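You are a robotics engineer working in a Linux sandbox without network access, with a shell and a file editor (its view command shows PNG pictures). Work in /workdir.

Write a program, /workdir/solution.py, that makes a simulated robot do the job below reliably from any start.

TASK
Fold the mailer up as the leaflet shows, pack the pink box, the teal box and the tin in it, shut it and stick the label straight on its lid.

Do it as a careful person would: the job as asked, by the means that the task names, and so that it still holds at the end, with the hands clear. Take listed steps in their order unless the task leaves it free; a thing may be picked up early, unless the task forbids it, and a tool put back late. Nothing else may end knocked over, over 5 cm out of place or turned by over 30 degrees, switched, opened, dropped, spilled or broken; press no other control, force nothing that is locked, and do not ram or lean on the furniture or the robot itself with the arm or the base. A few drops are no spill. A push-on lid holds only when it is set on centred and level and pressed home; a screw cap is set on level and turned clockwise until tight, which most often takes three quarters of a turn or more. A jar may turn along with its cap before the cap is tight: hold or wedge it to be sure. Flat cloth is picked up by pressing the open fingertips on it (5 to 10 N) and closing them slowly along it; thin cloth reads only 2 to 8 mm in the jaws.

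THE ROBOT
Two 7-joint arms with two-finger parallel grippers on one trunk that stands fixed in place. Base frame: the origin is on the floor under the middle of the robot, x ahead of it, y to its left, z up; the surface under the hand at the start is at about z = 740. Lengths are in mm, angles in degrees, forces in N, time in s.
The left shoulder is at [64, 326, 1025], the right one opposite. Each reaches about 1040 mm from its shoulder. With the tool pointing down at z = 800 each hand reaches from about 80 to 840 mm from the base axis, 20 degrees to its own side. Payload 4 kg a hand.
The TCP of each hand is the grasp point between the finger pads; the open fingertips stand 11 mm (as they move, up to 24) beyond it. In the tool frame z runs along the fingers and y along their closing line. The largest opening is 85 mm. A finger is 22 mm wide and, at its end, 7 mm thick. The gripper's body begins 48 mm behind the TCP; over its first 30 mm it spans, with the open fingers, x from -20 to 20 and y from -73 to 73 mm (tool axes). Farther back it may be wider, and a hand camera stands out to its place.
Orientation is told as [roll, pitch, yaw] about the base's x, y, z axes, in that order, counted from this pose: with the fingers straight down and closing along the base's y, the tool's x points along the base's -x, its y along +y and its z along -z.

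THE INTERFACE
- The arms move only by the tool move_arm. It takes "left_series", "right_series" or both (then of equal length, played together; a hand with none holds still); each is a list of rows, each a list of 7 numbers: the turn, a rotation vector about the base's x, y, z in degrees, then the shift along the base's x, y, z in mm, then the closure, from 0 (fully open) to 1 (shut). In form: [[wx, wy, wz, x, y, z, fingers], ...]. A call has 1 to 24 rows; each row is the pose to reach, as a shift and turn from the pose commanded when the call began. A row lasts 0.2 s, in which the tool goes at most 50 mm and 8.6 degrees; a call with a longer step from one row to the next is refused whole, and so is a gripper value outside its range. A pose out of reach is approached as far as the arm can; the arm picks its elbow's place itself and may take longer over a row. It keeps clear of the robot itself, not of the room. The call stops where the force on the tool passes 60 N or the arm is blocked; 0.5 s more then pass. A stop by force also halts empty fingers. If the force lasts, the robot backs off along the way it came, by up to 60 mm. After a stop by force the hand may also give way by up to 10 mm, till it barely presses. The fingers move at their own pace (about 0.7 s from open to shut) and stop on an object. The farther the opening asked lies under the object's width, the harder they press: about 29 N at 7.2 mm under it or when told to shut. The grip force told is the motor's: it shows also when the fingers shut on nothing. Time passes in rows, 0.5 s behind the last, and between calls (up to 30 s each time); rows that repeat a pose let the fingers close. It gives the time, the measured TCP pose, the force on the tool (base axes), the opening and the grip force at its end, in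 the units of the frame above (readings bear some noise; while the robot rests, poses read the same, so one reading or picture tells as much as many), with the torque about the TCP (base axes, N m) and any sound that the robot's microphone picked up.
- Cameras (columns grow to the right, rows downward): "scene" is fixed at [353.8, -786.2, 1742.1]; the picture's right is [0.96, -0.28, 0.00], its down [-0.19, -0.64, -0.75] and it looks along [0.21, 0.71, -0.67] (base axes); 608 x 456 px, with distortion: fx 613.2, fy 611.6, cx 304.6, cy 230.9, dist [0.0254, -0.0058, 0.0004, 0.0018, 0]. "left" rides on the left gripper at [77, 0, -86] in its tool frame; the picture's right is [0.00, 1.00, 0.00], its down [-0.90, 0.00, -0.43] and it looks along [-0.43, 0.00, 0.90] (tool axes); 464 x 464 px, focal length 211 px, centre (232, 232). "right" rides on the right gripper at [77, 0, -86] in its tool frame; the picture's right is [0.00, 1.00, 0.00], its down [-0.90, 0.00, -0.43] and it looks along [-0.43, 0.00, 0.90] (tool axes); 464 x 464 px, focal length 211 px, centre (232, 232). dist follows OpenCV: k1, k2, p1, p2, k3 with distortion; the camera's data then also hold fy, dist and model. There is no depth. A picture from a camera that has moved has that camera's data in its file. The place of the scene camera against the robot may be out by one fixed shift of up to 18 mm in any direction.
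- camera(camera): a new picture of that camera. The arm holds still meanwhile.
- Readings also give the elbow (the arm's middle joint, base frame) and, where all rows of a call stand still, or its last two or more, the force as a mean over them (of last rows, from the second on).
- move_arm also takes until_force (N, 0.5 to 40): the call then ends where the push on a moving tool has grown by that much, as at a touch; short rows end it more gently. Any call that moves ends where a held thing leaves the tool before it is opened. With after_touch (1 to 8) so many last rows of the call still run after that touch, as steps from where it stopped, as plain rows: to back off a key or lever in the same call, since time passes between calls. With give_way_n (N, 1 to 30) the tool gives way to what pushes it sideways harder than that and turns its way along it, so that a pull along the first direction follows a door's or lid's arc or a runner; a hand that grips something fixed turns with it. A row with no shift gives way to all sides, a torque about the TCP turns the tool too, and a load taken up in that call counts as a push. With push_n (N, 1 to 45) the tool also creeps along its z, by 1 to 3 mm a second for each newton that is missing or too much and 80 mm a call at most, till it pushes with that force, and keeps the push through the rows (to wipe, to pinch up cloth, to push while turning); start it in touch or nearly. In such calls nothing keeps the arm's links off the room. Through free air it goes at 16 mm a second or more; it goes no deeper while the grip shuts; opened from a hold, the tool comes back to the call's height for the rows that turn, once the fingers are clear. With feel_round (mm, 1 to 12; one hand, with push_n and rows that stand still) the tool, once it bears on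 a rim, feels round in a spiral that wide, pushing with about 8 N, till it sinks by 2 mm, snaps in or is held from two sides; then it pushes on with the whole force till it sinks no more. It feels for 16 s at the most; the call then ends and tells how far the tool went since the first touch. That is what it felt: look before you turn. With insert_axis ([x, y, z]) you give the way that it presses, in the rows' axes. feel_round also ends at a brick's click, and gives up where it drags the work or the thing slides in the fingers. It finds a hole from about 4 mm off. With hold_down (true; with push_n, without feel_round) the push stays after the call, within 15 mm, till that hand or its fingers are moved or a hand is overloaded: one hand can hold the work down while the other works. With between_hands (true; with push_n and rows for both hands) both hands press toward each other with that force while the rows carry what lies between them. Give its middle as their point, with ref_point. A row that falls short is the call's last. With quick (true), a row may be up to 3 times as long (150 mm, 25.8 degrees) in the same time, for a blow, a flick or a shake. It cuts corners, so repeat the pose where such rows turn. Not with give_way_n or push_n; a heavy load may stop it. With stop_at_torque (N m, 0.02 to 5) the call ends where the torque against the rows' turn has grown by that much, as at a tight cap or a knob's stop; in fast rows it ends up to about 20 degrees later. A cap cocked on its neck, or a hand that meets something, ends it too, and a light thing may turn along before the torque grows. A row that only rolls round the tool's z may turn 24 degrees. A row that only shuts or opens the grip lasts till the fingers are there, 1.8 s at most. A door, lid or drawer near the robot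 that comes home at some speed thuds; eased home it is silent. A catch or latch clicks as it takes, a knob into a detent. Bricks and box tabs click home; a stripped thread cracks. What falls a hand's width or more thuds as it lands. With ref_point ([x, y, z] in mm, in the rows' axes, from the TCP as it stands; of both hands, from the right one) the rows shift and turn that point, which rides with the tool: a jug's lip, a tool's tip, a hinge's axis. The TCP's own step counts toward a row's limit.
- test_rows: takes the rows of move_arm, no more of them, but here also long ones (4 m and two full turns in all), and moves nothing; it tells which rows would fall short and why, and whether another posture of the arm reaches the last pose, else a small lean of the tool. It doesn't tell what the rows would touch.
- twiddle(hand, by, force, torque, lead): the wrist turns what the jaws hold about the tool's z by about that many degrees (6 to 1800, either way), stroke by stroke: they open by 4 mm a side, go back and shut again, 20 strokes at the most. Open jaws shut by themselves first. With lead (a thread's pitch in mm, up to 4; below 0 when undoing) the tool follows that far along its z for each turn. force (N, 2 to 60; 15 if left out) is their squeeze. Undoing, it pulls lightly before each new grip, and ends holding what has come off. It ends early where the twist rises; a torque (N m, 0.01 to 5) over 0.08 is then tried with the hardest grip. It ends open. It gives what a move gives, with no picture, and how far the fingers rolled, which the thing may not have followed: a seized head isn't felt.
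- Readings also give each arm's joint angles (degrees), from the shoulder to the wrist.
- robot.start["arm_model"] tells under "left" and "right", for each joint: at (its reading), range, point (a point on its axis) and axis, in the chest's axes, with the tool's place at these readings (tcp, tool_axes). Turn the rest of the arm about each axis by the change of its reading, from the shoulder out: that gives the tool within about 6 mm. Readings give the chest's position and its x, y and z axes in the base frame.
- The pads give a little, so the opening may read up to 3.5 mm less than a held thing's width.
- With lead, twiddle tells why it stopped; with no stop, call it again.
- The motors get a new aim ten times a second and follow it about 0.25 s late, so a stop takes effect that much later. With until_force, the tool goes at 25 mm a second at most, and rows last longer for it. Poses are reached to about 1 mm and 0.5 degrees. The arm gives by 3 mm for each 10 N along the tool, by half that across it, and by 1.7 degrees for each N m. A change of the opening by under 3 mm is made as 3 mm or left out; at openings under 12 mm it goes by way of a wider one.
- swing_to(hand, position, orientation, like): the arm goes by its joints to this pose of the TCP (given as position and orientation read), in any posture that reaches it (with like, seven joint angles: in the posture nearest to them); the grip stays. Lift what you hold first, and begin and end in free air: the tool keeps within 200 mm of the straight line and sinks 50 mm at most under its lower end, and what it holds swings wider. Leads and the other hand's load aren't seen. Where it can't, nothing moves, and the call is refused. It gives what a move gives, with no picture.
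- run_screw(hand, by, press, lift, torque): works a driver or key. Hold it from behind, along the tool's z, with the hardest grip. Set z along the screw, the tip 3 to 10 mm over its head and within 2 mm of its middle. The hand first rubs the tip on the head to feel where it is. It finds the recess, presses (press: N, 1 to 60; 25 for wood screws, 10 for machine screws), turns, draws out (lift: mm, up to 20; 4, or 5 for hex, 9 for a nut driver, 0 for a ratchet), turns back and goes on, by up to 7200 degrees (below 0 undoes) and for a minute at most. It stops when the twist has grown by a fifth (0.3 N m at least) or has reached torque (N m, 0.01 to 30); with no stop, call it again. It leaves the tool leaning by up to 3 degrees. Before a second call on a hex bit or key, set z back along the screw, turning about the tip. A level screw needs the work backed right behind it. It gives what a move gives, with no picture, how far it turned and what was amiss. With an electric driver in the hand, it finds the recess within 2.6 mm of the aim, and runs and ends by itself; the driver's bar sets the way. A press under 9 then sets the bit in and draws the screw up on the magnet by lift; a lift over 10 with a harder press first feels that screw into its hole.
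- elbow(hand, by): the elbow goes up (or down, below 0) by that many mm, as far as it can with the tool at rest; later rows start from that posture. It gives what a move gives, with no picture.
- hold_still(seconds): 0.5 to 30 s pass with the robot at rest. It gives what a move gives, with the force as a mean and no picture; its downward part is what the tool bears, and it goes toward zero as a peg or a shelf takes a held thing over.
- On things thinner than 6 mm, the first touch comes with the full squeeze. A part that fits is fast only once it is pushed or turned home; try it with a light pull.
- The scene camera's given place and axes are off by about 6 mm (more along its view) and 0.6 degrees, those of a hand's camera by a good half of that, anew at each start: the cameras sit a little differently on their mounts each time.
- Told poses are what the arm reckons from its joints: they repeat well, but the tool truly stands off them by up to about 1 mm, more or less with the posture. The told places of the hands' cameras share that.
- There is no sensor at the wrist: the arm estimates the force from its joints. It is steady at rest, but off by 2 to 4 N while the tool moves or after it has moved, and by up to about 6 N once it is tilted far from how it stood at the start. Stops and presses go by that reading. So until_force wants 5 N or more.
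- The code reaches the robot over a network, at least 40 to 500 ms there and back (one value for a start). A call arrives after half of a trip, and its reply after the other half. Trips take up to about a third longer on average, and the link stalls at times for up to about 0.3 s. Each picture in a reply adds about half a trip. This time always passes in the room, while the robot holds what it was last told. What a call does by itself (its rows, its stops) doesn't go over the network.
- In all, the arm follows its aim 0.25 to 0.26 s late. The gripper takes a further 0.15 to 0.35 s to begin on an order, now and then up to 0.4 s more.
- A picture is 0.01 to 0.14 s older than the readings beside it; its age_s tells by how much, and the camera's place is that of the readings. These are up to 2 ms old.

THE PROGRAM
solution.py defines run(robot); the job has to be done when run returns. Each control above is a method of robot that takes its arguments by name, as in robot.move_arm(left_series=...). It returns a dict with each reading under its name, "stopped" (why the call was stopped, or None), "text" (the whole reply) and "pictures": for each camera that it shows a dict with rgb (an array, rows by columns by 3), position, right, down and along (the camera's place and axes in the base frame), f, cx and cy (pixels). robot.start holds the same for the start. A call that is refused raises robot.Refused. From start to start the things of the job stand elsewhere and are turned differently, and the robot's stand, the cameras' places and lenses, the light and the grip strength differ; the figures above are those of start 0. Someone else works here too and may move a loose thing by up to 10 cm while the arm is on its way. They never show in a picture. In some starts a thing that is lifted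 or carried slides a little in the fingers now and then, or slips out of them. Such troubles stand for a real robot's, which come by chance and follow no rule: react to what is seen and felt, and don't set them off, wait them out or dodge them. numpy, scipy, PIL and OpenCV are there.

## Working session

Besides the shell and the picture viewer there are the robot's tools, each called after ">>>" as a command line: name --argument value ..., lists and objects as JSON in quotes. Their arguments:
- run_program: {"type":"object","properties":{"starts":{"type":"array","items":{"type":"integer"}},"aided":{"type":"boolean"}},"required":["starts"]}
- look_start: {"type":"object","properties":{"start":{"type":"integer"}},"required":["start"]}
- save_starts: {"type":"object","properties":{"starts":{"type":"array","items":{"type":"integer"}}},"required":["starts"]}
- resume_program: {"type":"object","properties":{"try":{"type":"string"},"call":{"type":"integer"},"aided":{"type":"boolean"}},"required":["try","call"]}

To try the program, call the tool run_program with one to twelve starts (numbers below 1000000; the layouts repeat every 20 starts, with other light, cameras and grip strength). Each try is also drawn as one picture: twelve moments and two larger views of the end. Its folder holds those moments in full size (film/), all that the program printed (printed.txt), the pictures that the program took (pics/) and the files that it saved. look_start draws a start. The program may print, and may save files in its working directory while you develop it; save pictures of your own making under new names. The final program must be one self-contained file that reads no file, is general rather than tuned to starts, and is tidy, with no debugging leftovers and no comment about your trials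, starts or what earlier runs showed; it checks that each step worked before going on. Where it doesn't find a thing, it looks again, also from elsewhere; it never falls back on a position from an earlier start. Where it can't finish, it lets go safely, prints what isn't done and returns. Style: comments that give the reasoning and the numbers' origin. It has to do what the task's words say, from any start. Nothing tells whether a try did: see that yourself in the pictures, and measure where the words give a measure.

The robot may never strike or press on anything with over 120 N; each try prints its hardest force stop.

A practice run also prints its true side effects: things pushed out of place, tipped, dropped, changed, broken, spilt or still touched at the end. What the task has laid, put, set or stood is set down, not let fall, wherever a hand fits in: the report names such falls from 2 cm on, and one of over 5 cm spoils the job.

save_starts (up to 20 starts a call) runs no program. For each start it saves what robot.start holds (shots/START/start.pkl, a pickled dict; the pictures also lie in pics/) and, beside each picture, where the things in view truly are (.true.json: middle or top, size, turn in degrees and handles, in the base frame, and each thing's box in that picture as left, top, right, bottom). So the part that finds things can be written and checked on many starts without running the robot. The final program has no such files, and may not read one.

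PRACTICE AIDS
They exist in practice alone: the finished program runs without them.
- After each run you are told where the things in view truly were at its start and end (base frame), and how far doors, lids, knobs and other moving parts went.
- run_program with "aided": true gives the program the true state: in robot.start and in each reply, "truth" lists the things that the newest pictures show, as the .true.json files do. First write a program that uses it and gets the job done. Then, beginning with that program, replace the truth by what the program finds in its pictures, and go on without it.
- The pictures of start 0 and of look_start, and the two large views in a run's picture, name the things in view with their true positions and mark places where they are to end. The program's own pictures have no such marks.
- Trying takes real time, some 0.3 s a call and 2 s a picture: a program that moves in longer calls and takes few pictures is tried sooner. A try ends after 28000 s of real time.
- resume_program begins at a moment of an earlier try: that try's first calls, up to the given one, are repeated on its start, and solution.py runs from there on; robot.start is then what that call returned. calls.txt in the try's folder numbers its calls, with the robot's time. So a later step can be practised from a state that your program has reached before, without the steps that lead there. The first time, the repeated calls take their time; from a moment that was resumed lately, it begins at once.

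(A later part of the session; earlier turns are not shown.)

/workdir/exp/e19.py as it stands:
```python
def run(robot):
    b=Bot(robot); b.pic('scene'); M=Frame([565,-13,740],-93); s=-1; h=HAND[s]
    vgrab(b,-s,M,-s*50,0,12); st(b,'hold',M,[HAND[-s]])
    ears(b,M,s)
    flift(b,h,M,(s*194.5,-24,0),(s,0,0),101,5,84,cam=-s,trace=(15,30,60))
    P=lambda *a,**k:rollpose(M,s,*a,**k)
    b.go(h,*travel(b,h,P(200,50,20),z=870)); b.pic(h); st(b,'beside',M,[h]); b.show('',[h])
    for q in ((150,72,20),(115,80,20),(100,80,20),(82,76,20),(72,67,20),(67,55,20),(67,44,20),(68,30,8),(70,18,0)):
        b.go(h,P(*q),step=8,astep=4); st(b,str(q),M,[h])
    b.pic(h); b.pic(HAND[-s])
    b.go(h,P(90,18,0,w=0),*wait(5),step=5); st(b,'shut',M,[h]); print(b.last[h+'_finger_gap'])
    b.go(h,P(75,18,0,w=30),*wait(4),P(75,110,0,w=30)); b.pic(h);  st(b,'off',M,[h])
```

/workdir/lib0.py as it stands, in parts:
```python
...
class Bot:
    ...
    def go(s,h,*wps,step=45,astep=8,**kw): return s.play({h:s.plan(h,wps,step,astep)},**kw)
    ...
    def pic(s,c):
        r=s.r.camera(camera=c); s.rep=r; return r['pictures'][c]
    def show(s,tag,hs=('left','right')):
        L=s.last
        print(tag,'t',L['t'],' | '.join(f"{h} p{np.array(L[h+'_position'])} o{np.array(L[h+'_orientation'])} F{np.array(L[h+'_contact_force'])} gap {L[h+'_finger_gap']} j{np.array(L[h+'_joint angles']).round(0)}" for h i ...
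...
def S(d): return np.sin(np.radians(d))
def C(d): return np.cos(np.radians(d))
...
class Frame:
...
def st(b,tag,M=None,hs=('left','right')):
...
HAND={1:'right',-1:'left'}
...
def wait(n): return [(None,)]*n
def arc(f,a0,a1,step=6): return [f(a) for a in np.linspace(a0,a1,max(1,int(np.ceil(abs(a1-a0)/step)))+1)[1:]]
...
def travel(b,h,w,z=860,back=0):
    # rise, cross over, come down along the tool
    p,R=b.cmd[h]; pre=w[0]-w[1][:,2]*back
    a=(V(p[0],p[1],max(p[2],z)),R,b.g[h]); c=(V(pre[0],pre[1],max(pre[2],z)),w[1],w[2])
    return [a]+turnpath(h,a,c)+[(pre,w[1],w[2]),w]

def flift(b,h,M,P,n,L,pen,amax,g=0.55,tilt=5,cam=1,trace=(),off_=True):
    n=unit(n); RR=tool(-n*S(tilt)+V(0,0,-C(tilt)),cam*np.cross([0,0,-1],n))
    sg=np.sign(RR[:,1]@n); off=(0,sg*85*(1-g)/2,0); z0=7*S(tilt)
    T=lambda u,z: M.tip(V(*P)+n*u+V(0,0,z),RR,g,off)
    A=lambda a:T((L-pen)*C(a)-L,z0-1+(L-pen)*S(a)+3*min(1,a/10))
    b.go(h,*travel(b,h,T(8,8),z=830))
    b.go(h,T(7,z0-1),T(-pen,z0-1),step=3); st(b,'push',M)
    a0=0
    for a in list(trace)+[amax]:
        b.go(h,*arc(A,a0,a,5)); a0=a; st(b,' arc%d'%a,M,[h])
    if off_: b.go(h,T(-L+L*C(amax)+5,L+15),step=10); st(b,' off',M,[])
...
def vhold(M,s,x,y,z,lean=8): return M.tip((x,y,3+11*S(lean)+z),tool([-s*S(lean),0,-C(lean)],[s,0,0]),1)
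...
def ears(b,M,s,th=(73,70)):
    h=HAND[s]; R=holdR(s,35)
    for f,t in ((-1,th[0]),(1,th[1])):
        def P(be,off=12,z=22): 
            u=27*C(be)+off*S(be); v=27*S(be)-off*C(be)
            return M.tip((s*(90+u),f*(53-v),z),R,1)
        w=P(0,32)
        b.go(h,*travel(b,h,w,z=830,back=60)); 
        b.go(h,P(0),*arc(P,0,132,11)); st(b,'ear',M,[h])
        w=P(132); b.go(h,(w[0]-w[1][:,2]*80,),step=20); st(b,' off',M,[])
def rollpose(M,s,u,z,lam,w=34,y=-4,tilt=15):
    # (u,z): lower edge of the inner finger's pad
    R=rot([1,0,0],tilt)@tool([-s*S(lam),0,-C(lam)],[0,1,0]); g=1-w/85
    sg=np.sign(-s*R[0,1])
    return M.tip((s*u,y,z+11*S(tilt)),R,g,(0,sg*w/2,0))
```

>>> resume_program --try "024_start18" --call 49 --aided true

```text
start 18: the program ran to its end; ended at 209 s after 33 calls; force stops 0; side effects: rp mailer is still touched; picture: runs/025_start18/film.png
truly, at the start (base frame, mm): mailer middle [630.0, -2.0, 741.0], turned -86.0 degrees; pink box middle [584.0, 373.0, 752.0], turned -131.0 degrees; mailer inside top [634.0, -2.0, 743.0], turned -86.0 degrees; teal box middle [775.0, 326.0, 752.0], turned -16.0 degrees; tin middle [676.0, 306.0, 750.0], turned -158.0 degrees; label middle [673.0, -331.0, 816.0], turned -74.0 degrees; mailer right front ear middle [565.0, -118.0, 741.0], turned to -0.0 degrees (shut 90.0, open 0.0); mailer left inner wall middle [618.0, 170.0, 741.0], turned to 0.0 degrees (shut 90.0, open 0.0); mailer left front ear middle [550.0, 103.0, 741.0], turned to -0.0 degrees (shut 90.0, open 0.0); mailer left wall top middle [620.0, 143.0, 741.0], turned to 0.0 degrees (shut 90.0, open 0.0); mailer front wall middle [556.0, -7.0, 741.0], turned to 0.0 degrees (shut 90.0, open 0.0); mailer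 left outer wall middle [622.0, 115.0, 741.0], turned to -0.0 degrees (shut 90.0, open 0.0); mailer right outer wall middle [638.0, -120.0, 741.0], turned to -0.0 degrees (shut 90.0, open 0.0); mailer right wall top middle [640.0, -148.0, 741.0], turned to 0.0 degrees (shut 90.0, open 0.0); mailer right inner wall middle [642.0, -175.0, 741.0], turned to 0.0 degrees (shut 90.0, open 0.0); mailer left back ear middle [695.0, 114.0, 741.0], turned to 0.0 degrees (shut 90.0, open 0.0)
truly, at the end (base frame, mm): mailer middle [565.0, -14.0, 741.0], turned -93.0 degrees; pink box middle [584.0, 373.0, 752.0], turned -131.0 degrees; mailer inside top [569.0, -15.0, 743.0], turned -93.0 degrees; teal box middle [775.0, 326.0, 752.0], turned -16.0 degrees; tin middle [676.0, 306.0, 750.0], turned -158.0 degrees; label middle [673.0, -331.0, 816.0], turned -74.0 degrees; mailer right outer wall middle [558.0, -132.0, 742.0], turned to 0.3 degrees (shut 90.0, open 0.0); mailer back wall middle [625.0, -17.0, 764.0], turned to 64.6 degrees (shut 90.0, open 0.0); mailer front wall middle [506.0, -11.0, 764.0], turned to 68.2 degrees (shut 90.0, open 0.0); mailer right back ear middle [618.0, -128.0, 762.0], turned to -0.2 degrees (shut 90.0, open 0.0); mailer right front ear middle [501.0, -122.0, 763.0], turned to -0.1 degrees (shut 90.0, open 0.0); mailer right wall top middle [557.0, -160.0, 742.0], turned to 0.0 degrees (shut 90.0, open 0.0); mailer left lid wing middle [661.0, 80.0, 830.0], turned to 0.0 degrees (shut 90.0, open 0.0); mailer left front ear middle [528.0, 89.0, 770.0], turned to 57.8 degrees (shut 90.0, open 0.0); mailer left back ear middle [612.0, 83.0, 770.0], turned to 62.1 degrees (shut 90.0, open 0.0); mailer right lid wing middle [651.0, -118.0,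 830.0], turned to 0.2 degrees (shut 90.0, open 0.0)
truly, parts that move: mailer right front ear turns from 90 (shut) to 0 (open) degrees: -0 at the start, -0.1 to -0 on the way, -0.1 at the end; mailer left inner wall turns from 90 (shut) to 0 (open) degrees: 0 at the start, 0 to 0.5 on the way, 0.4 at the end; mailer left front ear turns from 90 (shut) to 0 (open) degrees: -0 at the start, -0 to 128.3 on the way, 57.8 at the end; mailer left wall top turns from 90 (shut) to 0 (open) degrees: 0 at the start, 0 to 1.2 on the way, 0.3 at the end; mailer front wall turns from 90 (shut) to 0 (open) degrees: 0 at the start, 0 to 73.7 on the way, 68.2 at the end; mailer left outer wall turns from 90 (shut) to 0 (open) degrees: -0 at the start, -1.3 to 1.5 on the way, 0.1 at the end; mailer right outer wall turns from 90 (shut) to 0 (open) degrees: -0 at the start, -0 to 1.2 on the way, 0.3 at the end; mailer right wall top turns from 90 (shut) to 0 (open) degrees: 0 at the start, 0 to 0 on the way, 0 at the end
hold t156 M[564, -12, 741],-94,0 FW=73 BW=70 lBE=5 |r [51.1 -0.3  3.6] F[ 3. -4. 21.]
ear t164 M[564, -12, 741],-94,0 FW=73 BW=70 lFE=128 lBE=5 lOW=1 lWT=1 |l [-81.  -24.9  22.7] F[-2.  3.  1.]
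 off t166 M[565, -12, 741],-94,0 FW=68 BW=70 lFE=64 lOW=1 lWT=1
ear t171 M[565, -12, 741],-94,0 FW=68 BW=69 lFE=64 lBE=124 lOW=1 lWT=1 |l [-80.6  24.7  22.7] F[-1.  2. -1.]
 off t172 M[565, -12, 741],-94,0 FW=68 BW=65 lFE=64 lBE=62 lWT=1
push t179 M[565, -12, 741],-94,0 FW=68 BW=65 lFE=64 lWT=1 |l [-177.4  -24.     1.9] F[-9. -1.  3.] |r [50.5  1.   3.5] F[ 2. -2. 20.]
  NOTE stopped in row 3 (left hand): the held thing left the tool; the commanded pose is now the measured one
 arc15 t181 M[565, -14, 741],-94,0 FW=68 BW=65 lFE=64 lIW=0 |l [-168.2  -23.1   29.2] F[-0.  3. -1.]
 arc30 t183 M[565, -14, 741],-94,0 FW=68 BW=65 lFE=64 lIW=0 |l [-158.1  -24.    53.5] F[-0.  3.  1.]
 arc60 t185 M[565, -14, 741],-94,0 FW=68 BW=65 lFE=64 lBE=62 |l [-123.1  -23.8   88.8] F[2. 1. 0.]
 arc84 t187 M[565, -14, 741],-94,0 FW=68 BW=65 lFE=64 lBE=62 |l [-85.8 -23.9 100.3] F[-0.  2. -0.]
 off t188 M[565, -14, 741],-94,0 FW=68 BW=65 lFE=64
beside t190 M[565, -14, 741],-94,0 FW=68 BW=65 lIW=0 |l [-216.6   -2.6   48. ] F[0. 2. 1.]
 t 190.1 left p[568.6 211.7 809.1] o[ 20.1  14.7 177.2] F[ 2.2 -0.6  0.6] gap 34.0 j[-22.  45. -35. 106.  10.  20.  -4.]
(150, 72, 20) t192 M[565, -14, 741],-94,0 FW=68 BW=65 lFE=64 |l [-167.    -2.3   70. ] F[-2.  3.  0.]
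(115, 80, 20) t194 M[565, -14, 741],-94,0 FW=68 BW=65 lFE=64 lBE=62 |l [-131.5   -2.3   77.9] F[-1.  3.  0.]
(100, 80, 20) t195 M[565, -14, 741],-94,0 FW=68 BW=65 lFE=64 lBE=62 |l [-116.6   -2.1   77.7] F[ 0.  3. -0.]
(82, 76, 20) t196 M[565, -14, 741],-94,0 FW=68 BW=65 lFE=64 lBE=62 |l [-98.6  -2.5  74.4] F[ 0.  3. -2.]
(72, 67, 20) t198 M[565, -14, 741],-94,0 FW=68 BW=65 lFE=64 lBE=62 |l [-89.3  -2.5  65.2] F[1. 2. 0.]
(67, 55, 20) t198 M[565, -14, 741],-94,0 FW=68 BW=65 lFE=64 lBE=62 |l [-83.8  -2.2  52.8] F[-0.  3.  0.]
(67, 44, 20) t200 M[565, -14, 741],-94,0 FW=68 BW=65 lFE=64 lBE=62 |l [-83.3  -2.3  41.9] F[ 1.  2. -0.]
(68, 30, 8) t201 M[565, -14, 741],-93,0 FW=68 BW=65 lFE=64 lBE=62 |l [-85.3  -3.7  31.8] F[1. 2. 0.]
(70, 18, 0) t202 M[565, -14, 741],-93,0 FW=68 BW=65 lFE=59 lBE=62 |l [-88.   -3.9  21.9] F[1. 2. 0.]
shut t205 M[565, -14, 741],-93,0 FW=68 BW=65 lFE=58 lBE=62 |l [-91.3  -3.3  21.9] F[1. 0. 1.]
0.0
off t208 M[565, -14, 741],-93,0 FW=68 BW=65 lFE=58 lBE=62 |l [-90.4  -3.7 112.9] F[-0.  2.  0.]
```

```bash
cd /workdir; python3 - <<'E'
s=open('lib0.py').read()
s=s.replace("""        b.go(h,P(0),*arc(P,0,132,11)); st(b,'ear',M,[h])
        w=P(132); b.go(h,(w[0]-w[1][:,2]*80,),step=20); st(b,' off',M,[])""","""        b.go(h,P(0),*arc(P,0,140,10)); st(b,'ear',M,[h])
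        w=P(50); b.go(h,*arc(P,140,50,15),(w[0]-w[1][:,2]*80,),step=20); st(b,' off',M,[])""")
s=s.replace("def flift(b,h,M,P,n,L,pen,amax,g=0.55,tilt=5","def flift(b,h,M,P,n,L,pen,amax,g=0.4,tilt=7")
open('lib0.py','w').write(s)
s=open('exp/e19.py').read()
s=s.replace("Frame([565,-13,740],-93)","Frame([565,-12.5,740],-93.5)").replace("-s*50,0,12","-s*60,0,12")
open('exp/e19.py','w').write(s)
E
cat lib0.py kin0.py exp/e19.py > solution.py
```

```text
(no output)
```

>>> resume_program --try "024_start18" --call 49 --aided true

```text
start 18: the program ran to its end; ended at 220 s after 33 calls; force stops 0; side effects: rp mailer is still touched; picture: runs/026_start18/film.png
truly, at the start (base frame, mm): mailer middle [630.0, -2.0, 741.0], turned -86.0 degrees; pink box middle [584.0, 373.0, 752.0], turned -131.0 degrees; mailer inside top [634.0, -2.0, 743.0], turned -86.0 degrees; teal box middle [775.0, 326.0, 752.0], turned -16.0 degrees; tin middle [676.0, 306.0, 750.0], turned -158.0 degrees; label middle [673.0, -331.0, 816.0], turned -74.0 degrees; mailer right front ear middle [565.0, -118.0, 741.0], turned to -0.0 degrees (shut 90.0, open 0.0); mailer left inner wall middle [618.0, 170.0, 741.0], turned to 0.0 degrees (shut 90.0, open 0.0); mailer left front ear middle [550.0, 103.0, 741.0], turned to -0.0 degrees (shut 90.0, open 0.0); mailer left wall top middle [620.0, 143.0, 741.0], turned to 0.0 degrees (shut 90.0, open 0.0); mailer front wall middle [556.0, -7.0, 741.0], turned to 0.0 degrees (shut 90.0, open 0.0); mailer left outer wall middle [622.0, 115.0, 741.0], turned to -0.0 degrees (shut 90.0, open 0.0); mailer right outer wall middle [638.0, -120.0, 741.0], turned to -0.0 degrees (shut 90.0, open 0.0); mailer right wall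 top middle [640.0, -148.0, 741.0], turned to 0.0 degrees (shut 90.0, open 0.0); mailer right inner wall middle [642.0, -175.0, 741.0], turned to 0.0 degrees (shut 90.0, open 0.0); mailer left back ear middle [695.0, 114.0, 741.0], turned to 0.0 degrees (shut 90.0, open 0.0)
truly, at the end (base frame, mm): mailer middle [565.0, -12.0, 741.0], turned -94.0 degrees; pink box middle [584.0, 373.0, 752.0], turned -131.0 degrees; mailer inside top [569.0, -12.0, 743.0], turned -94.0 degrees; teal box middle [775.0, 326.0, 752.0], turned -16.0 degrees; tin middle [676.0, 306.0, 750.0], turned -158.0 degrees; label middle [673.0, -331.0, 816.0], turned -74.0 degrees; mailer right outer wall middle [558.0, -129.0, 742.0], turned to 0.1 degrees (shut 90.0, open 0.0); mailer right back ear middle [619.0, -126.0, 762.0], turned to -0.2 degrees (shut 90.0, open 0.0); mailer right front ear middle [500.0, -119.0, 763.0], turned to -0.1 degrees (shut 90.0, open 0.0); mailer right wall top middle [556.0, -157.0, 742.0], turned to -0.0 degrees (shut 90.0, open 0.0); mailer back wall middle [626.0, -15.0, 763.0], turned to 61.6 degrees (shut 90.0, open 0.0); mailer front wall middle [506.0, -8.0, 764.0], turned to 66.7 degrees (shut 90.0, open 0.0); mailer left inner wall middle [573.0, 122.0, 797.0], turned to 57.7 degrees (shut 90.0, open 0.0); mailer left front ear middle [530.0, 89.0, 770.0], turned to 66.4 degrees (shut 90.0, open 0.0); mailer right inner wall middle [555.0, -184.0, 742.0], turned to -0.0 degrees (shut 90.0, open 0.0); mailer left wall top middle [573.0, 124.0, 772.0], turned to 9.0 degrees (shut 90.0, open 0.0)
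truly, parts that move: mailer right front ear turns from 90 (shut) to 0 (open) degrees: -0 at the start, -0.1 to -0 on the way, -0.1 at the end; mailer left inner wall turns from 90 (shut) to 0 (open) degrees: 0 at the start, 0 to 98.2 on the way, 57.7 at the end; mailer left front ear turns from 90 (shut) to 0 (open) degrees: -0 at the start, -0 to 131.9 on the way, 66.4 at the end; mailer left wall top turns from 90 (shut) to 0 (open) degrees: 0 at the start, 0 to 23.5 on the way, 9 at the end; mailer front wall turns from 90 (shut) to 0 (open) degrees: 0 at the start, 0 to 73.3 on the way, 66.7 at the end; mailer left outer wall turns from 90 (shut) to 0 (open) degrees: -0 at the start, -0 to 74.2 on the way, 55 at the end; mailer right outer wall turns from 90 (shut) to 0 (open) degrees: -0 at the start, -0 to 0.1 on the way, 0.1 at the end; mailer right wall top turns from 90 (shut) to 0 (open) degrees: 0 at the start, 0 to 0 on the way, -0 at the end
 22.9] F[-0.  3. -0.]
 off t168 M[564, -12, 741],-94,0 FW=70 BW=70 lFE=66
ear t175 M[564, -12, 741],-94,0 BW=67 lFE=66 lBE=130 lOW=1 lWT=1 |l [-77.7  26.9  23.4] F[ 0.  2. -0.]
 off t179 M[564, -12, 741],-94,0 FW=70 BW=66 lBE=66
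push t186 M[565, -12, 741],-94,0 FW=70 BW=66 lFE=66 lOW=1 lWT=1 |l [-169.8  -24.1    3.7] F[-7.  2.  0.] |r [60.2  1.2  3.7] F[ 2. -2. 20.]
 arc15 t187 M[565, -12, 741],-94,0 FW=70 BW=66 lFE=66 lOW=8 lWT=10 lIW=9 |l [-164.9  -24.1   31.5] F[-5.  1. -0.]
 arc30 t188 M[565, -12, 741],-94,0 FW=70 BW=66 lFE=66 lOW=20 lWT=13 lIW=12 |l [-153.6  -24.1   54.6] F[-2.  2.  0.]
 arc60 t190 M[565, -12, 741],-94,0 FW=68 BW=66 lFE=69 lOW=49 lWT=13 lIW=12 |l [-116.6  -24.3   90.5] F[-1.  2.  2.]
 arc84 t192 M[565, -12, 741],-94,0 FW=67 BW=64 lFE=82 lOW=74 lWT=11 lIW=10 |l [-78.6 -24.  103.2] F[-1.  2.  2.]
 off t193 M[565, -12, 741],-94,0 FW=67 BW=64 lFE=66
beside t195 M[565, -12, 741],-94,0 FW=67 BW=64 |l [-216.5   -3.2   47.8] F[ 0.  3. -1.]
 t 195.2 left p[569.9 212.1 808.9] o[ 20.1  14.9 176.7] F[ 3.4 -0.4 -0.6] gap 34.4 j[-22.  45. -35. 106.   9.  20.  -4.]
(150, 72, 20) t198 M[565, -12, 741],-94,0 FW=67 BW=64 lFE=66 lOW=34 lWT=1 lIW=1 |l [-166.6   -3.2   69.9] F[-1.  2.  0.]
(115, 80, 20) t199 M[565, -12, 741],-94,0 FW=67 BW=64 lFE=66 lOW=20 lWT=24 lIW=40 |l [-132.3   -2.5   79.9] F[-3.  1.  2.]
(100, 80, 20) t200 M[565, -12, 741],-94,0 FW=67 BW=64 lFE=66 lBE=66 lWT=23 lIW=60 |l [-117.2   -2.5   78.9] F[-1.  2.  3.]
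(82, 76, 20) t202 M[565, -12, 741],-94,0 BW=64 lFE=66 lBE=66 lOW=40 lWT=22 lIW=65 |l [-98.3  -2.3  74.5] F[-1.  3.  2.]
(72, 67, 20) t203 M[565, -12, 741],-94,0 BW=64 lFE=66 lBE=66 lOW=41 lWT=22 lIW=88 |l [-88.5  -2.4  65.5] F[-1.  3.  2.]
(67, 55, 20) t204 M[565, -12, 741],-94,0 BW=62 lFE=69 lBE=77 lOW=51 lWT=20 lIW=97 |l [-84.4  -1.   57.7] F[-3.  2.  8.]
(67, 44, 20) t205 M[565, -12, 741],-94,0 BW=61 lFE=74 lBE=91 lOW=59 lWT=20 lIW=96 |l [-82.8   0.1  46.7] F[-1.  6.  7.]
(68, 30, 8) t207 M[565, -12, 741],-94,0 BW=61 lFE=73 lBE=89 lOW=58 lWT=19 lIW=97 |l [-84.1  -0.7  37.2] F[-1.  5.  8.]
(70, 18, 0) t209 M[565, -12, 741],-94,0 BW=61 lFE=74 lBE=91 lOW=59 lWT=19 lIW=98 |l [-85.7  -0.5  29.1] F[0. 6. 7.]
shut t211 M[565, -12, 741],-94,0 BW=61 lFE=72 lBE=84 lOW=55 lWT=18 lIW=98 |l [-89.6  -1.7  28. ] F[-1.  6.  5.]
44.0
  NOTE stopped in row 8 (left hand): the held thing left the tool; the commanded pose is now the measured one
off t220 M[565, -12, 741],-94,0 FW=67 BW=62 lFE=66 lWT=9 lIW=58 |l [-89.7  -4.8 113. ] F[-1.  4. -0.]
```

```bash
cd /workdir; sed -n 62,72p runs/026_start18/calls.txt
cat > exp/e20.py <<'E'
def run(robot):
    b=Bot(robot); M=Frame([565,-12.2,740],-93.7); s=-1; h=HAND[s]
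    b.cmd['right']=vhold(M,1,60,0,-12)[:2]; b.g['right']=1
    P=lambda *a,**k:rollpose(M,s,*a,**k)
    b.go(h,*travel(b,h,P(200,34,35),z=870)); st(b,'beside',M,[h]); b.show('',[h])
    E=lambda th,r:(93.4+r*C(th)-1.6,1.5+r*S(th)-23,35)
    b.go(h,P(*E(33,101)),P(*E(42,101)),P(*E(52,101)),step=6); st(b,'52',M,[h])
    for q in ((138,62,35),(118,68,35),(99,70,35),(85,70,35),(74,64,35),(67,52,35),(67,42,30),(68,30,15),(70,18,0)):
        b.go(h,P(*q),step=6,astep=4); st(b,str(q),M,[h])
    b.pic(h); b.pic(HAND[-s])
    b.go(h,P(90,18,0,w=0),*wait(5),step=5); st(b,'shut',M,[h]); print(b.last[h+'_finger_gap'])
    b.go(h,P(75,18,0,w=30),*wait(4),P(75,110,0,w=30)); b.pic(h);  st(b,'off',M,[h])
E
cat lib0.py kin0.py exp/e20.py > solution.py
```

```text
62 188.4 s move_arm
63 190.2 s move_arm
64 191.9 s move_arm
65 192.9 s move_arm
66 195.2 s move_arm
67 195.4 s camera
68 197.5 s move_arm
69 199.2 s move_arm
70 200.3 s move_arm
71 201.5 s move_arm
72 202.6 s move_arm
```

>>> resume_program --try "026_start18" --call 65 --aided true

```text
start 18: the program ran to its end; ended at 223 s after 17 calls; force stops 0; side effects: rp mailer is still touched; picture: runs/027_start18/film.png
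truly, at the start (base frame, mm): mailer middle [630.0, -2.0, 741.0], turned -86.0 degrees; pink box middle [584.0, 373.0, 752.0], turned -131.0 degrees; mailer inside top [634.0, -2.0, 743.0], turned -86.0 degrees; teal box middle [775.0, 326.0, 752.0], turned -16.0 degrees; tin middle [676.0, 306.0, 750.0], turned -158.0 degrees; label middle [673.0, -331.0, 816.0], turned -74.0 degrees; mailer right front ear middle [565.0, -118.0, 741.0], turned to -0.0 degrees (shut 90.0, open 0.0); mailer left inner wall middle [618.0, 170.0, 741.0], turned to 0.0 degrees (shut 90.0, open 0.0); mailer left front ear middle [550.0, 103.0, 741.0], turned to -0.0 degrees (shut 90.0, open 0.0); mailer left wall top middle [620.0, 143.0, 741.0], turned to 0.0 degrees (shut 90.0, open 0.0); mailer front wall middle [556.0, -7.0, 741.0], turned to 0.0 degrees (shut 90.0, open 0.0); mailer left outer wall middle [622.0, 115.0, 741.0], turned to -0.0 degrees (shut 90.0, open 0.0); mailer right outer wall middle [638.0, -120.0, 741.0], turned to -0.0 degrees (shut 90.0, open 0.0); mailer right wall top middle [640.0, -148.0, 741.0], turned to 0.0 degrees (shut 90.0, open 0.0); mailer right inner wall middle [642.0, -175.0, 741.0], turned to 0.0 degrees (shut 90.0, open 0.0); mailer left back ear middle [695.0, 114.0, 741.0], turned to 0.0 degrees (shut 90.0, open 0.0)
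truly, at the end (base frame, mm): mailer middle [565.0, -12.0, 741.0], turned -94.0 degrees; pink box middle [584.0, 373.0, 752.0], turned -131.0 degrees; mailer inside top [569.0, -12.0, 743.0], turned -94.0 degrees; teal box middle [775.0, 326.0, 752.0], turned -16.0 degrees; tin middle [676.0, 306.0, 750.0], turned -158.0 degrees; label middle [673.0, -331.0, 816.0], turned -74.0 degrees; mailer right outer wall middle [558.0, -130.0, 742.0], turned to 0.1 degrees (shut 90.0, open 0.0); mailer left inner wall middle [572.0, 97.0, 811.0], turned to 14.6 degrees (shut 90.0, open 0.0); mailer right back ear middle [619.0, -127.0, 761.0], turned to -0.2 degrees (shut 90.0, open 0.0); mailer right front ear middle [497.0, -119.0, 761.0], turned to -0.1 degrees (shut 90.0, open 0.0); mailer right wall top middle [556.0, -157.0, 742.0], turned to -0.0 degrees (shut 90.0, open 0.0); mailer back wall middle [627.0, -16.0, 763.0], turned to 59.6 degrees (shut 90.0, open 0.0); mailer front wall middle [503.0, -8.0, 762.0], turned to 59.3 degrees (shut 90.0, open 0.0); mailer left wall top middle [573.0, 107.0, 786.0], turned to 41.1 degrees (shut 90.0, open 0.0); mailer left front ear middle [527.0, 88.0, 771.0], turned to 69.5 degrees (shut 90.0, open 0.0); mailer right inner wall middle [554.0, -184.0, 742.0], turned to -0.0 degrees (shut 90.0, open 0.0)
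truly, parts that move: mailer right front ear turns from 90 (shut) to 0 (open) degrees: -0 at the start, -0.1 to -0 on the way, -0.1 at the end; mailer left inner wall turns from 90 (shut) to 0 (open) degrees: 0 at the start, 0 to 31.6 on the way, 14.6 at the end; mailer left front ear turns from 90 (shut) to 0 (open) degrees: -0 at the start, -0 to 131.9 on the way, 69.5 at the end; mailer left wall top turns from 90 (shut) to 0 (open) degrees: 0 at the start, 0 to 70.1 on the way, 41.1 at the end; mailer front wall turns from 90 (shut) to 0 (open) degrees: 0 at the start, 0 to 73.3 on the way, 59.3 at the end; mailer left outer wall turns from 90 (shut) to 0 (open) degrees: -0 at the start, -0 to 103.4 on the way, 74 at the end; mailer right outer wall turns from 90 (shut) to 0 (open) degrees: -0 at the start, -0 to 0.1 on the way, 0.1 at the end; mailer right wall top turns from 90 (shut) to 0 (open) degrees: 0 at the start, 0 to 0 on the way, -0 at the end
beside t195 M[565, -12, 741],-94,0 FW=67 BW=64 |l [-214.    -0.9   27.9] F[ 0.  3. -0.]
 t 195.2 left p[573.9 215.  786.3] o[ 35.   15.1 176.1] F[ 3.  -0.4 -0.4] gap 34.4 j[-37.  60. -47. 102.   4.  24.  15.]
52 t198 M[565, -12, 741],-94,0 FW=67 BW=64 lFE=70 lOW=53 lWT=3 lIW=2 |l [-168.    -1.1   51.5] F[ 1.  1. -1.]
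(138, 62, 35) t199 M[565, -12, 741],-94,0 FW=66 BW=63 lFE=75 lOW=61 lWT=4 lIW=3 |l [-152.6   -1.    55.5] F[-1.  3. -1.]
(118, 68, 35) t201 M[565, -12, 741],-94,0 BW=63 lFE=82 lBE=82 lOW=75 lWT=5 lIW=4 |l [-132.    -1.4   61.7] F[-1.  4. -1.]
(99, 70, 35) t202 M[565, -12, 741],-94,0 BW=63 lFE=88 lBE=88 lOW=88 lWT=5 lIW=4 |l [-113.8   -0.7   63.3] F[-2.  4. -2.]
(85, 70, 35) t203 M[565, -12, 741],-94,0 BW=63 lFE=104 lBE=103 lOW=96 lWT=8 lIW=5 |l [-99.7  -0.3  63.8] F[-2.  2. -1.]
(74, 64, 35) t205 M[565, -12, 741],-94,0 BW=63 lFE=116 lBE=112 lOW=100 lWT=19 lIW=11 |l [-88.9  -0.5  59.7] F[-4.  5.  3.]
(67, 52, 35) t206 M[565, -12, 741],-94,0 BW=62 lFE=117 lBE=115 lOW=101 lWT=54 lIW=11 |l [-81.3  -0.1  49. ] F[-2.  4.  4.]
(67, 42, 30) t207 M[565, -12, 741],-94,0 BW=62 lFE=121 lBE=120 lOW=102 lWT=64 lIW=26 |l [-80.5  -0.6  42.7] F[-0.  4.  9.]
(68, 30, 15) t209 M[565, -12, 741],-94,0 BW=63 lFE=124 lBE=123 lOW=103 lWT=63 lIW=28 |l [-77.7  -1.   45.2] F[ 1. -1. 22.]
(70, 18, 0) t211 M[565, -12, 741],-94,0 BW=58 lFE=84 lBE=97 lOW=80 lWT=69 lIW=32 |l [-85.4  -0.7  28.5] F[0. 5. 6.]
shut t214 M[565, -12, 741],-94,0 BW=59 lFE=82 lBE=94 lOW=78 lWT=70 lIW=32 |l [-87.6  -2.1  28.2] F[2. 5. 7.]
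48.4
  NOTE stopped in row 7 (left hand): the held thing left the tool; the commanded pose is now the measured one
off t223 M[565, -12, 741],-94,0 FW=59 BW=60 lFE=70 lWT=41 lIW=15 |l [-89.5  -3.9 112.1] F[ 0.  3. -0.]
```

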